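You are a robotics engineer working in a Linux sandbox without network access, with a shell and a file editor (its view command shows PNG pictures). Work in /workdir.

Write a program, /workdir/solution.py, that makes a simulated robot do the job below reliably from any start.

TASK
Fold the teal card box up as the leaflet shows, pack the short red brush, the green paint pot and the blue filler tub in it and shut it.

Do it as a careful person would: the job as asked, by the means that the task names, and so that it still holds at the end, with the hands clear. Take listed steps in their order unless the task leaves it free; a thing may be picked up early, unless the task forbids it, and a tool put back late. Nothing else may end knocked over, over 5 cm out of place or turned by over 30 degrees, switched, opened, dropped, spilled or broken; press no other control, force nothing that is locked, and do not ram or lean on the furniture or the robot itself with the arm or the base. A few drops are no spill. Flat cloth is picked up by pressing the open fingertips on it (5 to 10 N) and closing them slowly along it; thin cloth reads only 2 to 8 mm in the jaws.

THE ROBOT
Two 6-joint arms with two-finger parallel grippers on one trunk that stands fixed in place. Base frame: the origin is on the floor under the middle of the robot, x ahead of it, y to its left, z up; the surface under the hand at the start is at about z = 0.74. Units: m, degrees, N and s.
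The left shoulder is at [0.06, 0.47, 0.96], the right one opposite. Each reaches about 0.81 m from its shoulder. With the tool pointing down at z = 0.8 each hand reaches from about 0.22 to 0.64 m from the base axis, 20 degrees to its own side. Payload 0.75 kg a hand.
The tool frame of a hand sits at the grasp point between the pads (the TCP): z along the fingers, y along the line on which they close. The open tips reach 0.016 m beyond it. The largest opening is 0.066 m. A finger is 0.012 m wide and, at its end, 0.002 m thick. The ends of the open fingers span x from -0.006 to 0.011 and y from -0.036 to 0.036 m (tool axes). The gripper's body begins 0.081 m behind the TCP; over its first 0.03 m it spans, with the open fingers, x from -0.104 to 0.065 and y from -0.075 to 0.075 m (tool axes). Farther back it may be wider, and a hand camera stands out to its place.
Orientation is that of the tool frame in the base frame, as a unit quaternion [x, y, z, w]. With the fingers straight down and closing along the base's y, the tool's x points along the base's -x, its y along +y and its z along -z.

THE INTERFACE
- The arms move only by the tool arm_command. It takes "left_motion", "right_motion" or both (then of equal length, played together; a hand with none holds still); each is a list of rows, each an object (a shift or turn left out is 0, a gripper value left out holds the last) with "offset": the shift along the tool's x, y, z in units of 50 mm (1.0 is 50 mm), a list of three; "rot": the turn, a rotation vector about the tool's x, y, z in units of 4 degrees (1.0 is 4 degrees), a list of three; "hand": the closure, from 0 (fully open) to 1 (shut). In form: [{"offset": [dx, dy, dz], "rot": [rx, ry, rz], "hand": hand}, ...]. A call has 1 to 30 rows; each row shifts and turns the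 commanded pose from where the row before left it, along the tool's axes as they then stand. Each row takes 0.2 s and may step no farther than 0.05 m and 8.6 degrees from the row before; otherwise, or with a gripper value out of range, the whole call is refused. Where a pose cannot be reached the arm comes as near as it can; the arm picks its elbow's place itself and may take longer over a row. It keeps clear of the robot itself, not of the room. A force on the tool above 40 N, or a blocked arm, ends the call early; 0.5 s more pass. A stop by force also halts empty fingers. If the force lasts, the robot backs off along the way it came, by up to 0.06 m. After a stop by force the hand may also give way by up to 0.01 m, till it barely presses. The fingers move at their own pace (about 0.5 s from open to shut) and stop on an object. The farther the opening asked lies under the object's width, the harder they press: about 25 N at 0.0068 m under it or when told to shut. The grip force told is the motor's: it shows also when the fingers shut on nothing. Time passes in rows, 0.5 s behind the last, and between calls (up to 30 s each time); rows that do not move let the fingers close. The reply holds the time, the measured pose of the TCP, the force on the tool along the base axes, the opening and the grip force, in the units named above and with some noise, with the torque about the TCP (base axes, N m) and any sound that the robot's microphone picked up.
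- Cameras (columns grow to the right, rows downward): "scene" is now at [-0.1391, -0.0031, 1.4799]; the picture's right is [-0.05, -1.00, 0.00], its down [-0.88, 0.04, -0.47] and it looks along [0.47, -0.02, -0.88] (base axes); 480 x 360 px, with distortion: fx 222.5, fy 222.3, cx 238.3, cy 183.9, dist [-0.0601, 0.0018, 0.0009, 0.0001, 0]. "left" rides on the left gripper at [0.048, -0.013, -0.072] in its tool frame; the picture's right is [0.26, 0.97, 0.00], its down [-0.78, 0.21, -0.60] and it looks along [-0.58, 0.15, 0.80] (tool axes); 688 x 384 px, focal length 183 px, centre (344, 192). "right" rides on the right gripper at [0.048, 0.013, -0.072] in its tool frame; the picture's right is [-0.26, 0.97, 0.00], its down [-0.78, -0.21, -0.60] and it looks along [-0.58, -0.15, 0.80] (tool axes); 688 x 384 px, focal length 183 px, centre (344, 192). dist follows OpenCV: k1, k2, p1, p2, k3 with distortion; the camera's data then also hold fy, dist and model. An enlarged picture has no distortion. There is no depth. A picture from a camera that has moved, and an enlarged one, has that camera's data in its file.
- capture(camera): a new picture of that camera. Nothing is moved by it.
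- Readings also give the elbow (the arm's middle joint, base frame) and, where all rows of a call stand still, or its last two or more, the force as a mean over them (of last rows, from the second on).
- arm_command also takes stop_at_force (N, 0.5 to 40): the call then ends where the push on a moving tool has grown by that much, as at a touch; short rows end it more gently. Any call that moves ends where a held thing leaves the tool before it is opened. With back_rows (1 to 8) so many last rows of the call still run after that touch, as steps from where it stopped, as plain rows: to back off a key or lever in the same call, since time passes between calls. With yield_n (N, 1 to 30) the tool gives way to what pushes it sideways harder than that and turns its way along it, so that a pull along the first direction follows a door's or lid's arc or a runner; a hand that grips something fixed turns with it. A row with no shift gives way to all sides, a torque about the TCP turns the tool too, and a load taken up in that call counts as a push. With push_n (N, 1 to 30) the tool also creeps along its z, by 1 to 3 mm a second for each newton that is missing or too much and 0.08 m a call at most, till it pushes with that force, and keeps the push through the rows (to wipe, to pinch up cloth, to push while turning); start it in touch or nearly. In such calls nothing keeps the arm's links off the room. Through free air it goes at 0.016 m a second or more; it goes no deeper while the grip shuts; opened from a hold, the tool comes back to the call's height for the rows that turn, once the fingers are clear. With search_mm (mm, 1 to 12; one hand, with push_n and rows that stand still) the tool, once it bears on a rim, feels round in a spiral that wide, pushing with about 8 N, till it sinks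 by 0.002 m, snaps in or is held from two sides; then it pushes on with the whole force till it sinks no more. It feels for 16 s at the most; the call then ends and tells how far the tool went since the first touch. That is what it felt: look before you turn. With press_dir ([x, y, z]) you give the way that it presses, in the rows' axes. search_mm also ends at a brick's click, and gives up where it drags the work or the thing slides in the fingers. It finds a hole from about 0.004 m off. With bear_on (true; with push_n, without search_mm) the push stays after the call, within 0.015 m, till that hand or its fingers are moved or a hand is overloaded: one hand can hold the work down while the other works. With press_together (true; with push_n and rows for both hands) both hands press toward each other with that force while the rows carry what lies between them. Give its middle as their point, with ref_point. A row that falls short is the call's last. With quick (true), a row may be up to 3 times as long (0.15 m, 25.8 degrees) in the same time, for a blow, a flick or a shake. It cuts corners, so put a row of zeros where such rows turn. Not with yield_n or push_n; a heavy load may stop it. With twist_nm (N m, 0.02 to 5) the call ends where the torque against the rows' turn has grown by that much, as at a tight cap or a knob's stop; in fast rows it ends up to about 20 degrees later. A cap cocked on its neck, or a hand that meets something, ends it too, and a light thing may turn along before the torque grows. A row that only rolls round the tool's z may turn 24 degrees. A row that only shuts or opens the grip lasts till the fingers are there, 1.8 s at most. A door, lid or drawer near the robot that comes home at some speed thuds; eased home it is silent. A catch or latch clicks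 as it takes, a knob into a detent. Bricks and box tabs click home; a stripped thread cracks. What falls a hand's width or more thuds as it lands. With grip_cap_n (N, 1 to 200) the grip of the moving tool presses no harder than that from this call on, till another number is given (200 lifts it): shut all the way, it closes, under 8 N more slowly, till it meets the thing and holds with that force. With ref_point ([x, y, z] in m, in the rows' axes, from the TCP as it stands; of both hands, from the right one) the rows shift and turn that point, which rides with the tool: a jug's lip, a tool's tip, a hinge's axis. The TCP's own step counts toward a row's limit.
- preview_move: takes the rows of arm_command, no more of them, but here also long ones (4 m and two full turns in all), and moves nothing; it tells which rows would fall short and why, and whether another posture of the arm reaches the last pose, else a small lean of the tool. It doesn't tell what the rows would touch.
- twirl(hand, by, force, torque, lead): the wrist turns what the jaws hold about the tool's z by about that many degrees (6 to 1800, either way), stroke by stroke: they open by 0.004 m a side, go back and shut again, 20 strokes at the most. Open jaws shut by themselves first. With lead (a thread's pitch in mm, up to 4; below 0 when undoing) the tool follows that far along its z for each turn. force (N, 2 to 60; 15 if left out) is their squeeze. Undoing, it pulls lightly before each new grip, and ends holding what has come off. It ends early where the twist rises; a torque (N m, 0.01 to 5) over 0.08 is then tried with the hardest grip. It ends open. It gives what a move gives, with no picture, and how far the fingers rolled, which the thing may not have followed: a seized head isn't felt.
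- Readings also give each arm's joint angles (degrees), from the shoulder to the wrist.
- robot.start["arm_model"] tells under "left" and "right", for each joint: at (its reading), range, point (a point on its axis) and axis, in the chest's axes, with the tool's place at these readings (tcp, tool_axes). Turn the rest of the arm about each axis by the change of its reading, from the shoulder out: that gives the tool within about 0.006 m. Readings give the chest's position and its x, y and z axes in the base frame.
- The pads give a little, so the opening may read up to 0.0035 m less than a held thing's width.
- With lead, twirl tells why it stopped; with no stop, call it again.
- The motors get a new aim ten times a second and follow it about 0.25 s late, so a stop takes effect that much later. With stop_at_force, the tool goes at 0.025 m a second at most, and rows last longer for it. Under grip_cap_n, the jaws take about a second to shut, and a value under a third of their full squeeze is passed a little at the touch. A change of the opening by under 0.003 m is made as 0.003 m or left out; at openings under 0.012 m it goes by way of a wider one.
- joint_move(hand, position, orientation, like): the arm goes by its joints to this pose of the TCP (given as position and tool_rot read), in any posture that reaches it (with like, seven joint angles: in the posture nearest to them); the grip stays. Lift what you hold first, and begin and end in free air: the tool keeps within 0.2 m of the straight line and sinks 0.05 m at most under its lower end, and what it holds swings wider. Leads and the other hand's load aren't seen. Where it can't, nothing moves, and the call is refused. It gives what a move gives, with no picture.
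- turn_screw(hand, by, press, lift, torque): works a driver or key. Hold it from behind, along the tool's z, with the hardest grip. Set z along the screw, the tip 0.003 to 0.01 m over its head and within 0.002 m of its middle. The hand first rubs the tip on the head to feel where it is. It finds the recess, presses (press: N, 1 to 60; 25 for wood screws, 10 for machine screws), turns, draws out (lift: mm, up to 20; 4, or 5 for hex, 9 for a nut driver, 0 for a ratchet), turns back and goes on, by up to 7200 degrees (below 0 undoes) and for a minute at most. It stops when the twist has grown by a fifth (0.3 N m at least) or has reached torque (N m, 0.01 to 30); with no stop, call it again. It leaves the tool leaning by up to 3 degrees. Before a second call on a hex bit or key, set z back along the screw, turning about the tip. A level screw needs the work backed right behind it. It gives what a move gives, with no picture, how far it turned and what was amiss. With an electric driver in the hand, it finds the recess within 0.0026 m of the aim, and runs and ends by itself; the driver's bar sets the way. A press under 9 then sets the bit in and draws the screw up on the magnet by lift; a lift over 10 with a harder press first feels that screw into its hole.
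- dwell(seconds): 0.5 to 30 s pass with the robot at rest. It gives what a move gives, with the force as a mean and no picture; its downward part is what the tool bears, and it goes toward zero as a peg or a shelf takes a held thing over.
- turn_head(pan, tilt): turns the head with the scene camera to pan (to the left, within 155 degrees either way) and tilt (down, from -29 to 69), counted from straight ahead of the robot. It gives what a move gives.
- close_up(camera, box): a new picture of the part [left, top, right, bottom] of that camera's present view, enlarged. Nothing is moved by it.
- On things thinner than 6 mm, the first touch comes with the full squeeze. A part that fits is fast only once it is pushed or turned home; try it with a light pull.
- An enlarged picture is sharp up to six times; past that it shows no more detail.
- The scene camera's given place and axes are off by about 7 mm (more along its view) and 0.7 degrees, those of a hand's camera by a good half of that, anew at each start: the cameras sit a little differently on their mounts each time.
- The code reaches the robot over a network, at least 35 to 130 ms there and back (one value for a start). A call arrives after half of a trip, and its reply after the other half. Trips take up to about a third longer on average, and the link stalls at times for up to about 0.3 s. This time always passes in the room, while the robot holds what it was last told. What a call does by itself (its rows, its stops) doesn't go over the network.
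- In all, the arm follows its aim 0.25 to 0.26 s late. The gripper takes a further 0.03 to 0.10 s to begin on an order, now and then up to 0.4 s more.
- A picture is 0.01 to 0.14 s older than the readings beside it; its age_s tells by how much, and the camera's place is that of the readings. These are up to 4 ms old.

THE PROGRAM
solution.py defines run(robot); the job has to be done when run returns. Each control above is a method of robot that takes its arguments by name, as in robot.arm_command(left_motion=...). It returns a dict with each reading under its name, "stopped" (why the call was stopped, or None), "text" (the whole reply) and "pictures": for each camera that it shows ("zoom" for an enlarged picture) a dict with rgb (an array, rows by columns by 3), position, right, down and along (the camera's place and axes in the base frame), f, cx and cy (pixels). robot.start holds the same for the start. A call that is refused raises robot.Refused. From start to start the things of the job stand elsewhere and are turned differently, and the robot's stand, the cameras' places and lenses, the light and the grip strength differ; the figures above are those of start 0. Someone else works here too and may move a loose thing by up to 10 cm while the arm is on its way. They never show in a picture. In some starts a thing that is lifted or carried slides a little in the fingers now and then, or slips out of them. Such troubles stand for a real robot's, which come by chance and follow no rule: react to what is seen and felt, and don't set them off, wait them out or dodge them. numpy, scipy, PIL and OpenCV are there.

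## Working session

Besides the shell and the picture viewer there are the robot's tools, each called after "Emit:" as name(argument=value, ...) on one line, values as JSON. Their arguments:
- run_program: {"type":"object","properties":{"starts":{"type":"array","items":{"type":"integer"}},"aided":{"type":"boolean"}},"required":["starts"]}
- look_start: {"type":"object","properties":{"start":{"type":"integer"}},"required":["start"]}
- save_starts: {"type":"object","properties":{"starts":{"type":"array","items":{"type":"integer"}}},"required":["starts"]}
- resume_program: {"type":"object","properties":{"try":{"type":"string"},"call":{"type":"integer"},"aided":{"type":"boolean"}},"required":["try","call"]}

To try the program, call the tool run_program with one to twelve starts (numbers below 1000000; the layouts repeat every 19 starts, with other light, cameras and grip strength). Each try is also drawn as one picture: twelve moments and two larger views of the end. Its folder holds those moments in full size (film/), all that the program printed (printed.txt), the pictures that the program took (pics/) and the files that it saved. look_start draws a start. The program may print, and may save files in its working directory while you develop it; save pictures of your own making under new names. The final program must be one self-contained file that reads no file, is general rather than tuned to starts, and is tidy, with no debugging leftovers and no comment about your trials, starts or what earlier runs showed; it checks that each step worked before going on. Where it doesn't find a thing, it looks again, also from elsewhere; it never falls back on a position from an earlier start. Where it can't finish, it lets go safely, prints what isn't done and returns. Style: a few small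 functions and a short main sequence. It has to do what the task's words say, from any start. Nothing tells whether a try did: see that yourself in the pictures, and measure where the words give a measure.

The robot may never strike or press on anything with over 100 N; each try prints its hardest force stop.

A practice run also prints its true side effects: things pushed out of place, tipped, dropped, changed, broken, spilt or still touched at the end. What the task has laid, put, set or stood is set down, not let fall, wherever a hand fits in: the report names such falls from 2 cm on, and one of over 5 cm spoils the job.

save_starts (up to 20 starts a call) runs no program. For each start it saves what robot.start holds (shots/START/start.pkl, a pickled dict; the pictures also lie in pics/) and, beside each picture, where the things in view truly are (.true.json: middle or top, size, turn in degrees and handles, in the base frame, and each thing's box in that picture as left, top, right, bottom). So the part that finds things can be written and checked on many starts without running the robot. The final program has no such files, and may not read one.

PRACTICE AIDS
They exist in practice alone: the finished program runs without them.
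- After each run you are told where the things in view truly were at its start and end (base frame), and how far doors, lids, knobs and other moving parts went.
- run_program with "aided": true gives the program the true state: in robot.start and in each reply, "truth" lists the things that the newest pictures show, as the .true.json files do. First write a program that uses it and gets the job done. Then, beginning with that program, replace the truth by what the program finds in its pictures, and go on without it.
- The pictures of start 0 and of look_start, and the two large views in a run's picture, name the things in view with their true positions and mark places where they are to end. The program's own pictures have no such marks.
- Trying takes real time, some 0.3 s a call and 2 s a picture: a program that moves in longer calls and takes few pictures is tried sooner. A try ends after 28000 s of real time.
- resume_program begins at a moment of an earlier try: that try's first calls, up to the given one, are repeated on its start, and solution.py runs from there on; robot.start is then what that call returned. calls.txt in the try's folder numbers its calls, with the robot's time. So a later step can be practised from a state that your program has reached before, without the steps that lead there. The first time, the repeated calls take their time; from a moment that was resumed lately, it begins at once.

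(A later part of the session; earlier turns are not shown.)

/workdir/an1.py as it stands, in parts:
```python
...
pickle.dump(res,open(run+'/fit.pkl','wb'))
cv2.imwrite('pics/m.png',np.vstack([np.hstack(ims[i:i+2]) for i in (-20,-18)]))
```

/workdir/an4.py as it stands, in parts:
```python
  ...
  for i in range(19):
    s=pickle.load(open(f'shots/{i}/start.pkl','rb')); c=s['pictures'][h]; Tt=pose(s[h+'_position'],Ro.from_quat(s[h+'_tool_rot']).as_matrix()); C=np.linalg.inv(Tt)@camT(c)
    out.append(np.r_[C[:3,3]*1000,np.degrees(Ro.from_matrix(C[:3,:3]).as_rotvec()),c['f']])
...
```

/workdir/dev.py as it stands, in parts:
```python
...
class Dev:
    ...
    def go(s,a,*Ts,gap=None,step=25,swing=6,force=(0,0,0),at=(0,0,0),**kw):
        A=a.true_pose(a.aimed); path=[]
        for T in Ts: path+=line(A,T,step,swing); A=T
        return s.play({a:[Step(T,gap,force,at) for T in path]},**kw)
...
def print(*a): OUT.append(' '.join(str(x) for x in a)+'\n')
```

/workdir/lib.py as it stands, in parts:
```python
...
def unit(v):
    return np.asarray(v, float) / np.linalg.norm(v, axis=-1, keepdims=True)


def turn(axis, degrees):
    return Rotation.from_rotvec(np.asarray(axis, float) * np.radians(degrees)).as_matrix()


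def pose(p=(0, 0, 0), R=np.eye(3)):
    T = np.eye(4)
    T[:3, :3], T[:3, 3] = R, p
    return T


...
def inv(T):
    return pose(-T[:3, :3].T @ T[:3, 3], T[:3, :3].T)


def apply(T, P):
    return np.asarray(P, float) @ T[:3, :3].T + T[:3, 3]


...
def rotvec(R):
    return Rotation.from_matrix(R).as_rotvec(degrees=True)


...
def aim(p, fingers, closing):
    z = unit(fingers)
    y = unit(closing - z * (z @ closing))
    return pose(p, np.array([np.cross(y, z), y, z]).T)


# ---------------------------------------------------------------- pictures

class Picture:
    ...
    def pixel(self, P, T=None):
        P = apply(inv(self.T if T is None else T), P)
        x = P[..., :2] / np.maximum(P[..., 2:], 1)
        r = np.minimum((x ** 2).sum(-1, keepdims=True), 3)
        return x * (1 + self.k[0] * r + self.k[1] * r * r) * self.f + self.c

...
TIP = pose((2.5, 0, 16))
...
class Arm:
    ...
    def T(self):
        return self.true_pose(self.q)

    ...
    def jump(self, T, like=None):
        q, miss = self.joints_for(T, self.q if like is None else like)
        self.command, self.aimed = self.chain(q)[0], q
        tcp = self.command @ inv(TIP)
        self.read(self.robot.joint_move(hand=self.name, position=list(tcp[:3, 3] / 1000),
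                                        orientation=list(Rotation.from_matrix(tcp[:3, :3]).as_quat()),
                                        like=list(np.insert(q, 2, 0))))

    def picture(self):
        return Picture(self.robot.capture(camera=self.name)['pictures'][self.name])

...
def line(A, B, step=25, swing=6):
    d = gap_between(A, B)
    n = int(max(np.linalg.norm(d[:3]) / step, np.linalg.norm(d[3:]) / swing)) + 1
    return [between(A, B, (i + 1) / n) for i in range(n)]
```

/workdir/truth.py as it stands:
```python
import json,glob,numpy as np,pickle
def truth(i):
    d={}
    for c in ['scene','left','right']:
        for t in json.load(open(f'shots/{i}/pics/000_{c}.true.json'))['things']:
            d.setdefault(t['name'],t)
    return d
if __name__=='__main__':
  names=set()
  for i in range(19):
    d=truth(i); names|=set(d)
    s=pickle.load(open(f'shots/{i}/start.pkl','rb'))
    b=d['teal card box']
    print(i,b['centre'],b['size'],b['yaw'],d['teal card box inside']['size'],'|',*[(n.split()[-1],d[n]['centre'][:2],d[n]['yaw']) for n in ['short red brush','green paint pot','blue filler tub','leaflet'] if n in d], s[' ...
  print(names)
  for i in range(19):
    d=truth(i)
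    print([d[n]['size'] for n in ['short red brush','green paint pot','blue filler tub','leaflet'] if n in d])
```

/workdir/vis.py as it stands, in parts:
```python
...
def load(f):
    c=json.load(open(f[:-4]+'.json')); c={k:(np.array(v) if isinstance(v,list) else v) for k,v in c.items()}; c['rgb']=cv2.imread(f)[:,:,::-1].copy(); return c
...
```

```bash
cd /workdir && cat > an10.py <<'E'
import pickle,numpy as np,cv2
from lib import *
ims=[]
for i in (0,1,3,5,7,8,9,12,13,14,16,17):
    s=pickle.load(open(f'shots/{i}/start.pkl','rb')); p=Picture(s['pictures']['scene'])
    xs=np.arange(800,100,-3.); ys=np.arange(700,-700,-3.)
    P=np.stack([*np.meshgrid(xs,ys,indexing='ij'),np.full((len(xs),len(ys)),740.)],-1)
    uv=p.pixel(P).astype(np.float32); im=cv2.remap(p.rgb,uv[...,0],uv[...,1],1)[:,:,::-1].astype(np.uint8).copy()
    for x in (200,500): cv2.line(im,(0,(800-x)//3),(len(ys),(800-x)//3),(0,0,255),1)
    for y in (-350,0,300,450): cv2.line(im,((700-y)//3,0),((700-y)//3,len(xs)),(0,0,255),1)
    cv2.putText(im,str(i),(5,225),0,.7,(0,255,255),2); ims.append(im)
cv2.imwrite('pics/m.png',np.vstack([np.hstack(ims[i:i+3]) for i in range(0,12,3)]))
E
python3 an10.py
```

```text
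(no output)
```

View /workdir/pics/m.png

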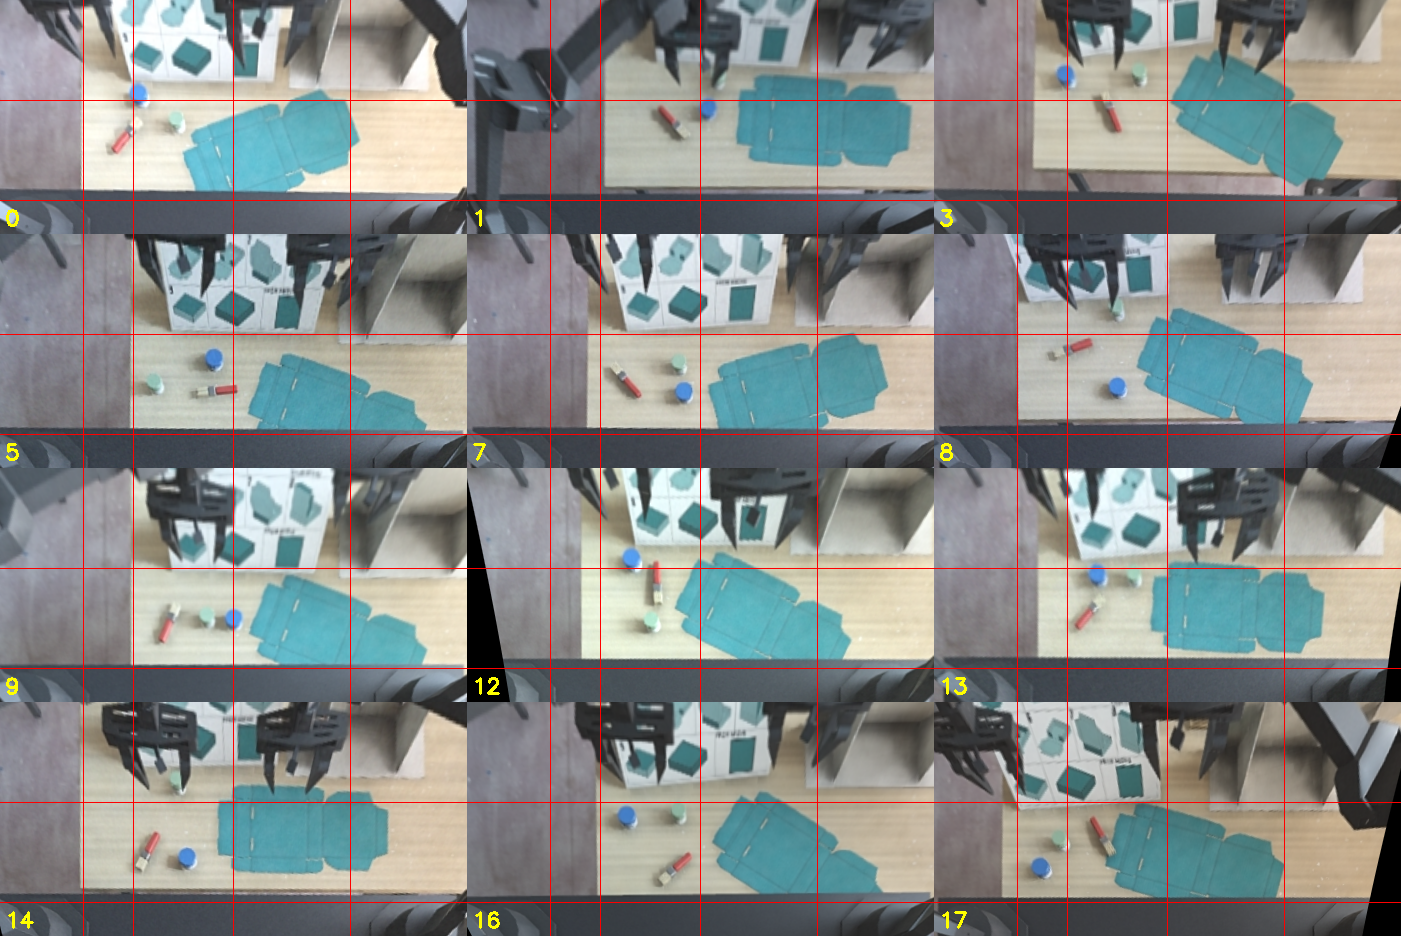

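```bash
cd /workdir && python3 - <<'E'
import cv2,numpy as np
a=cv2.imread('runs/015_start0/film.png'); print(a.shape)
b=cv2.imread('runs/011_start0/p031_right_down.jpg'); c=cv2.imread('runs/011_start0/p009_right_.jpg')
h=a.shape[0]; a=a[h-480:]
cv2.imwrite('pics/m.png',np.vstack([cv2.resize(a,(1376,int(480*1376/a.shape[1]))),np.hstack([b,c])]))
E
```

```text
(1000, 1280, 3)
```

View /workdir/pics/m.png

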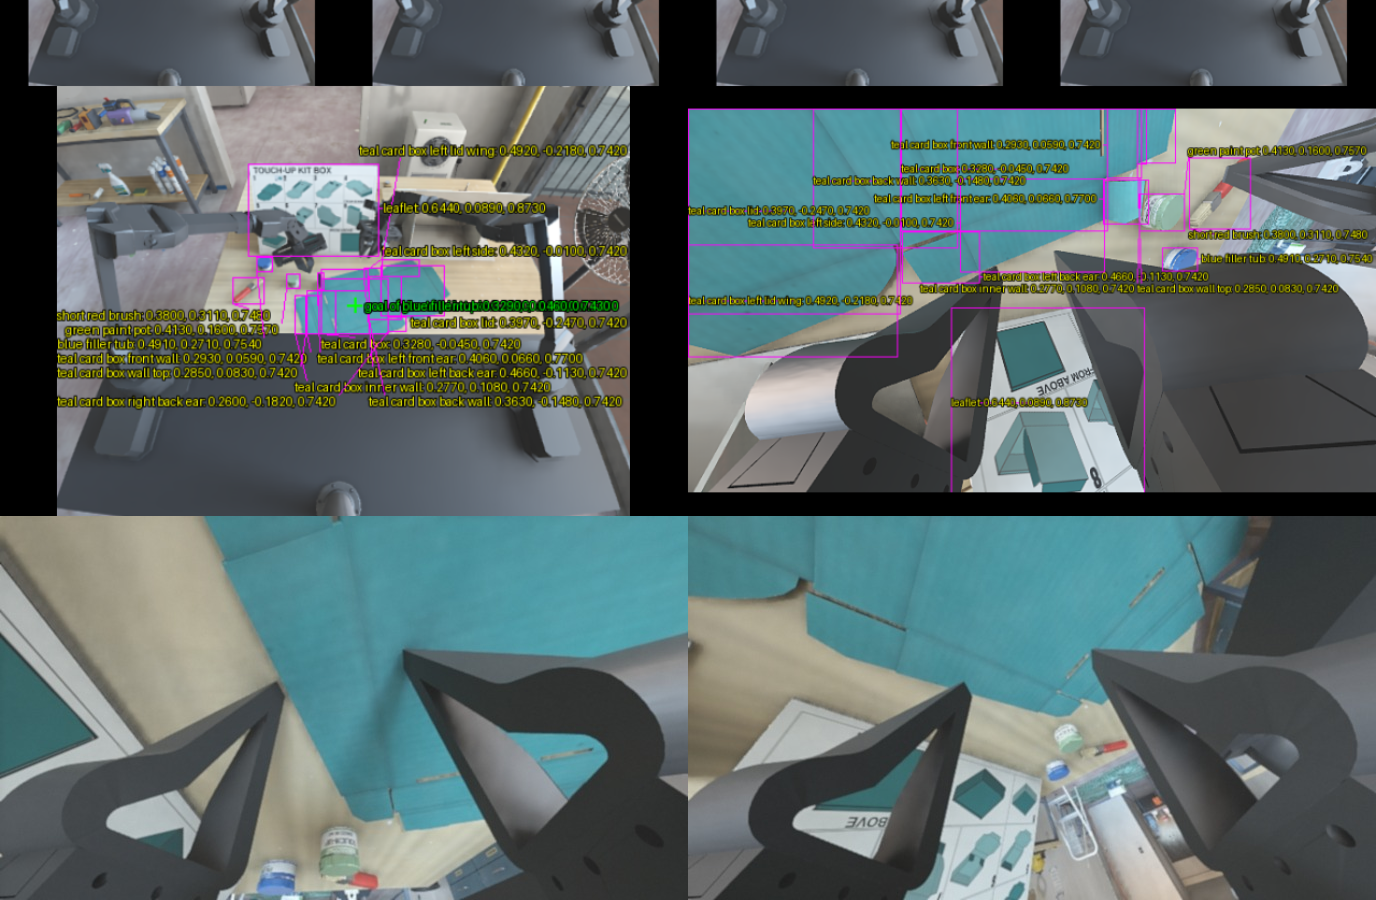

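```bash
cd /workdir && cat > exp/e13.py <<'E'
def experiment(d):
    L,R=d.L,d.R
    for a,y in ((L,420),(R,-480)): a.jump(aim([300,y,950],-Z,Y))
    d.robot.turn_head(pan=0,tilt=58); d.robot.capture(camera='scene')
    d.go(R,aim([330,-250,860],-Z,Y),aim([330,-250,860],-Z,-X),gap=60)
    def probe(T):
        st=inv(R.command@inv(TIP))@T@inv(TIP)
        r=d.robot.r.preview_move(right_motion=[{'offset':list(st[:3,3]/50),'rot':list(rotvec(st[:3,:3])/4)}]); return r['text'].replace('\n',' ')[:200]
    for x in (260,230,200,170,140):
        for z in (745,790): print(x,z,probe(aim([x,-100,z],[0,.2,-1],-X)))
    d.go(R,aim([330,-150,800],-Z,-X)); R.picture()
    d.go(R,aim([330,-150,800],-Z,unit([-1,-1,0]))); R.picture()
    d.go(R,aim([360,-70,860],[0,.3,-1],Y))
    d.go(L,aim([360,200,900],-Z,Y),aim([360,130,900],-Z,X),gap=60); L.picture()
    d.go(L,aim([380,130,930],[0,-.6,-1],X)); L.picture()
    d.go(R,aim([360,-70,860],[0,.3,-1],-X)); L.picture()
E
./mk e13
```

```text
(no output)
```

Emit:
run_program(starts=[5], aided=true)

```text
start 5: the program ran to its end; ended at 31 s after 26 calls; force stops 0; side effects: none; picture: runs/016_start5/film.png
truly, at the start (base frame, m): teal card box middle [0.285, -0.249, 0.741], turned 161.0 degrees; short red brush middle [0.331, 0.039, 0.748], turned 95.0 degrees; teal card box inside top [0.285, -0.25, 0.743], turned 161.0 degrees; green paint pot middle [0.342, 0.218, 0.757], turned 57.0 degrees; blue filler tub middle [0.415, 0.049, 0.754], turned 125.0 degrees; teal card box front wall middle [0.321, -0.145, 0.741], turned to -0.0 degrees (shut 90.0, open 0.0); teal card box wall top middle [0.329, -0.121, 0.741], turned to -0.0 degrees (shut 90.0, open 0.0); teal card box inner wall middle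 [0.338, -0.097, 0.741], turned to 0.0 degrees (shut 90.0, open 0.0); teal card box left front ear middle [0.425, -0.179, 0.741], turned to -0.0 degrees (shut 90.0, open 0.0); teal card box right front ear middle [0.219, -0.107, 0.741], turned to -0.0 degrees (shut 90.0, open 0.0); teal card box left side middle [0.388, -0.284, 0.741], turned to 0.0 degrees (shut 90.0, open 0.0); teal card box right side middle [0.182, -0.213, 0.741], turned to 0.0 degrees (shut 90.0, open 0.0); leaflet middle [0.606, -0.036, 0.873], turned -91.0 degrees; teal card box back wall middle [0.25, -0.352, 0.741], turned to -0.0 degrees (shut 90.0, open 0.0); teal card box left back ear middle [0.353, -0.387, 0.741], turned to 0.0 degrees (shut 90.0, open 0.0); teal card box lid middle [0.216, -0.45, 0.741], turned to 0.0 degrees (shut 90.0, open 0.0)
truly, at the end (base frame, m): teal card box middle [0.285, -0.249, 0.741], turned 161.0 degrees; short red brush middle [0.331, 0.039, 0.748], turned 95.0 degrees; teal card box inside top [0.285, -0.25, 0.743], turned 161.0 degrees; green paint pot middle [0.342, 0.218, 0.757], turned 57.0 degrees; blue filler tub middle [0.415, 0.049, 0.754], turned 125.0 degrees; teal card box inner wall middle [0.338, -0.097, 0.741], turned to 0.0 degrees (shut 90.0, open 0.0); teal card box wall top middle [0.329, -0.121, 0.741], turned to -0.0 degrees (shut 90.0, open 0.0); teal card box front wall middle [0.321, -0.145, 0.741], turned to -0.0 degrees (shut 90.0, open 0.0); teal card box left front ear middle [0.425, -0.179, 0.741], turned to -0.0 degrees (shut 90.0, open 0.0); teal card box right front ear middle [0.219, -0.107, 0.741], turned to -0.0 degrees (shut 90.0, open 0.0); leaflet middle [0.606, -0.036, 0.873], turned -91.0 degrees; teal card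 box left side middle [0.388, -0.284, 0.741], turned to 0.0 degrees (shut 90.0, open 0.0); teal card box back wall middle [0.25, -0.352, 0.741], turned to -0.0 degrees (shut 90.0, open 0.0); teal card box left back ear middle [0.353, -0.387, 0.741], turned to 0.0 degrees (shut 90.0, open 0.0); teal card box lid middle [0.216, -0.45, 0.741], turned to 0.0 degrees (shut 90.0, open 0.0); teal card box left lid wing middle [0.308, -0.485, 0.741], turned to 0.0 degrees (shut 90.0, open 0.0)
truly, parts that move: teal card box front wall turns from 90 (shut) to 0 (open) degrees: -0 at the start, -0 to -0 on the way, -0 at the end; teal card box wall top turns from 90 (shut) to 0 (open) degrees: -0 at the start, -0 to -0 on the way, -0 at the end; teal card box inner wall turns from 90 (shut) to 0 (open) degrees: 0 at the start, 0 to 0 on the way, 0 at the end; teal card box left front ear turns from 90 (shut) to 0 (open) degrees: -0 at the start, -0 to -0 on the way, -0 at the end; teal card box right front ear turns from 90 (shut) to 0 (open) degrees: -0 at the start, -0 to -0 on the way, -0 at the end; teal card box left side turns from 90 (shut) to 0 (open) degrees: 0 at the start, 0 to 0 on the way, 0 at the end; teal card box right side turns from 90 (shut) to 0 (open) degrees: 0 at the start, 0 to 0 on the way, 0 at the end; teal card box back wall turns from 90 (shut) to 0 (open) degrees: -0 at the start, -0 to -0 on the way, -0 at the end
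```

```bash
cd /workdir && ./o; ./v last 2 1.0 right left
```

```text
260 745 every row is in reach
260 790 every row is in reach
230 745 right hand would fall short: row 1 (row 1: the arm would meet the robot's body; short by 0.014 m and 1.0 degrees; no clear posture reaches the last pose from here; it does with the tool turned by [-11
230 790 every row is in reach
200 745 right hand would fall short: row 1 (row 1: the arm would meet the robot's body; short by 0.06 m and 3.0 degrees; no clear posture reaches the last pose from here)
200 790 right hand would fall short: row 1 (row 1: the arm would meet the robot's body; short by 0.04 m and 2.0 degrees; no clear posture reaches the last pose from here)
170 745 right hand would fall short: row 1 (row 1: the arm would meet the robot's body; short by 0.093 m and 4.0 degrees; no clear posture reaches the last pose from here)
170 790 right hand would fall short: row 1 (row 1: the arm would meet the robot's body; short by 0.072 m and 3.0 degrees; no clear posture reaches the last pose from here)
140 745 right hand would fall short: row 1 (row 1: the arm would meet the robot's body; short by 0.122 m and 5.0 degrees; no clear posture reaches the last pose from here)
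140 790 right hand would fall short: row 1 (row 1: the arm would meet the robot's body; short by 0.101 m and 5.0 degrees; no clear posture reaches the last pose from here)
runs/016_start5 5
```

View /workdir/pics/m.png

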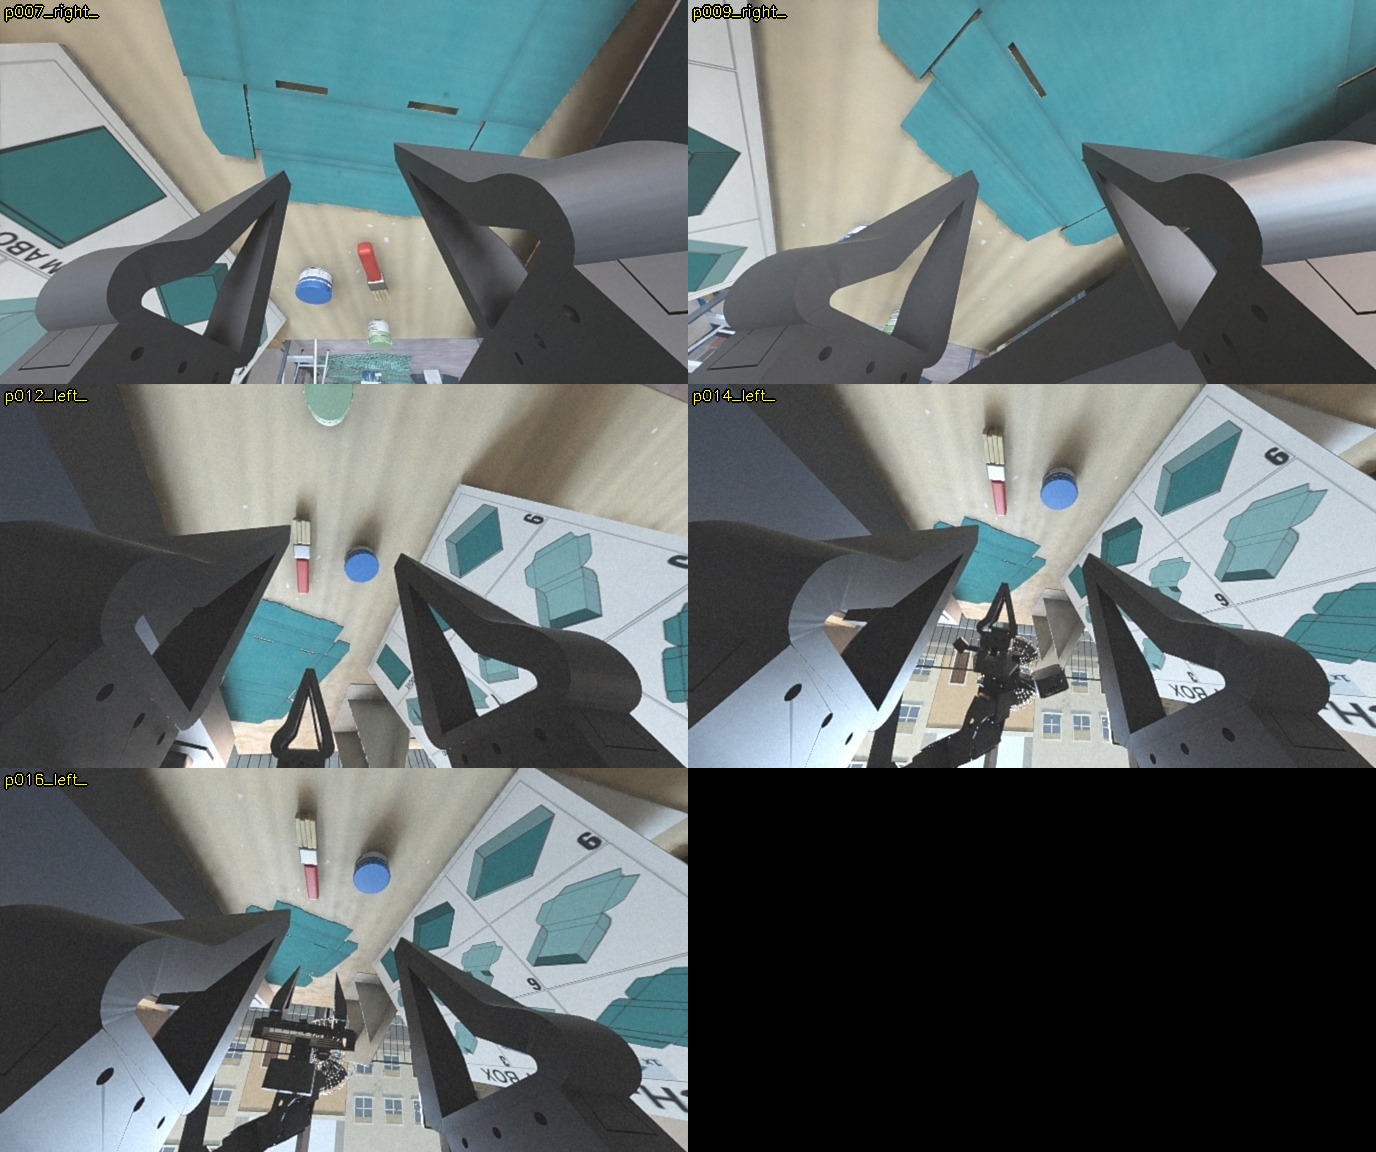

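```bash
cd /workdir && python3 - <<'E'
import pickle,numpy as np,cv2
from lib import *
np.set_printoptions(precision=1,suppress=True)
st,log=pickle.load(open('runs/016_start5/log.pkl','rb'))
def pic(n):
    for k,f,a,r in log:
        if k==n:
            c,d=list(r['pictures'].items())[0]; import glob
            d=dict(d,rgb=cv2.imread(glob.glob(f'runs/016_start5/p{n:03d}*')[0])[:,:,::-1]); return Picture(d)
def ray(p,u,v):
    x=(np.array([u,v])-p.c)/p.f; x0=x.copy()
    for _ in range(10): r=x@x; x=x0/(1+p.k[0]*r+p.k[1]*r*r)
    return p.T[:3,3],p.T[:3,:3]@np.r_[x,1]
s=pic(4); col=s.rgb[:,330].sum(1); v=200+np.argmax(col[200:-2]-col[202:]>150)+1; print(v)
def at(r,z): return r[0]+r[1]*(z-r[0][2])/r[1][2]
p=pic(12); q=pic(14)
for z in (780,800,820,833,850): print(z,at(ray(s,330,v),z)[0],at(ray(p,45,0),z)[0],at(ray(p,128,140),z)[0],'bottom',at(ray(p,122,0),z)[0],at(ray(p,170,150),z)[0],at(ray(q,757-688,0),z)[0],at(ray(q,905-688,145),z)[0])
im=cv2.imread('runs/016_start5/p014_left_.jpg')[180:340,240:420]; im2=cv2.imread('runs/016_start5/p016_left_.jpg')[180:340,240:420]
cv2.imwrite('pics/m.png',np.hstack([cv2.resize((255*(i/255.)**.55).astype(np.uint8),None,fx=3.5,fy=3.5,interpolation=cv2.INTER_CUBIC) for i in (im,im2)]))
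E
```

```text
201
780 239.52337962786984 107.87989854675186 123.10529157552352 bottom 166.77495106381667 166.74914321964755 103.60012802919977 154.35292229692416
800 228.93698394987038 130.8190387837807 144.57337934600434 bottom 184.0237480624817 184.00043372982657 129.70653001535595 175.41180620573326
820 218.35058827187092 153.7581790208095 166.04146711648517 bottom 201.27254506114676 201.25172424000553 155.8129320015121 196.4706901145424
833 211.46943108117134 168.6686201748782 179.99572416729768 bottom 212.48426311027904 212.46506307162187 172.7820932925136 210.15896465526833
850 202.47099475487178 188.16688937635269 198.2435987722064 bottom 227.14574055914437 227.12866000527399 194.97253498074633 228.0590159777561
```

View /workdir/pics/m.png

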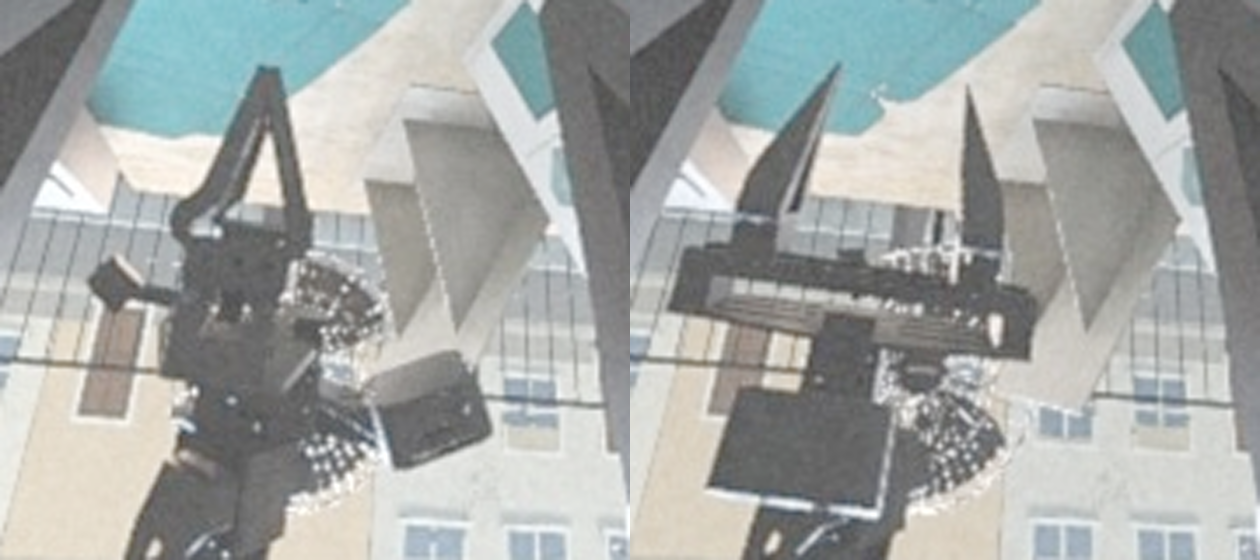

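```bash
cd /workdir && python3 - <<'E'
from truth import truth
from lib import *
import collections
np.set_printoptions(precision=1,suppress=True)
acc=collections.defaultdict(list)
for i in range(19):
    t=truth(i); b=t['teal card box']
    a=np.array(t['teal card box front wall']['pivot'])-t['teal card box back wall']['pivot']
    B=pose(np.r_[b['centre'][:2],.74]*1000,turn(Z,b['yaw']+180))
    for k,v in t.items():
        if 'pivot' in v:
            acc[k].append(np.r_[apply(inv(B),np.array(v['pivot'])*1000),apply(inv(B),np.array(v['centre'])*1000)])
for k,v in acc.items(): print(k,len(v),np.mean(v,0),np.std(v,0).max().round(1))
import pickle
s=pickle.load(open('shots/0/start.pkl','rb')); print(s['arm_model']['left']['range'])
E
```

```text
teal card box left front ear 15 [109.7  83.5   1.1 108.9 112.    1.1] 0.8
teal card box inner wall 18 [ -0.2 138.5   1.1  -0.2 160.7   1.1] 1.0
teal card box wall top 19 [ -0.2 131.8   1.1  -0.2 135.3   1.1] 0.9
teal card box right side 18 [ -86.5    0.1    1.  -109.1    0.1    1. ] 0.7
teal card box front wall 19 [ -0.1  86.7   1.   -0.1 109.5   1.1] 0.8
teal card box back wall 19 [   0.   -86.5    1.     0.1 -109.1    1. ] 0.5
teal card box right front ear 17 [-109.9   83.3    1.  -109.1  111.8    1.1] 0.7
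teal card box right back ear 16 [-109.7  -83.2    1.  -108.8 -108.5    1. ] 0.8
teal card box left side 19 [ 86.5   0.3   1.  109.1   0.3   1. ] 0.5
teal card box left back ear 18 [ 109.9  -82.8    1.   109.  -108.4    1.1] 0.7
teal card box lid 9 [   0.3 -131.4    1.     0.3 -213.     1. ] 0.8
teal card box right lid wing 7 [ -81.5 -213.5    1.   -98.9 -216.5    1. ] 1.2
teal card box left lid wing 4 [  82.  -213.2    1.    99.8 -216.     1. ] 1.1
[[-175.0, 175.0], [-104.0, 70.0], [0.0, 0.0], [2.0, 178.0], [-175.0, 175.0], [-105.0, 126.0], [-175.0, 175.0]]
```

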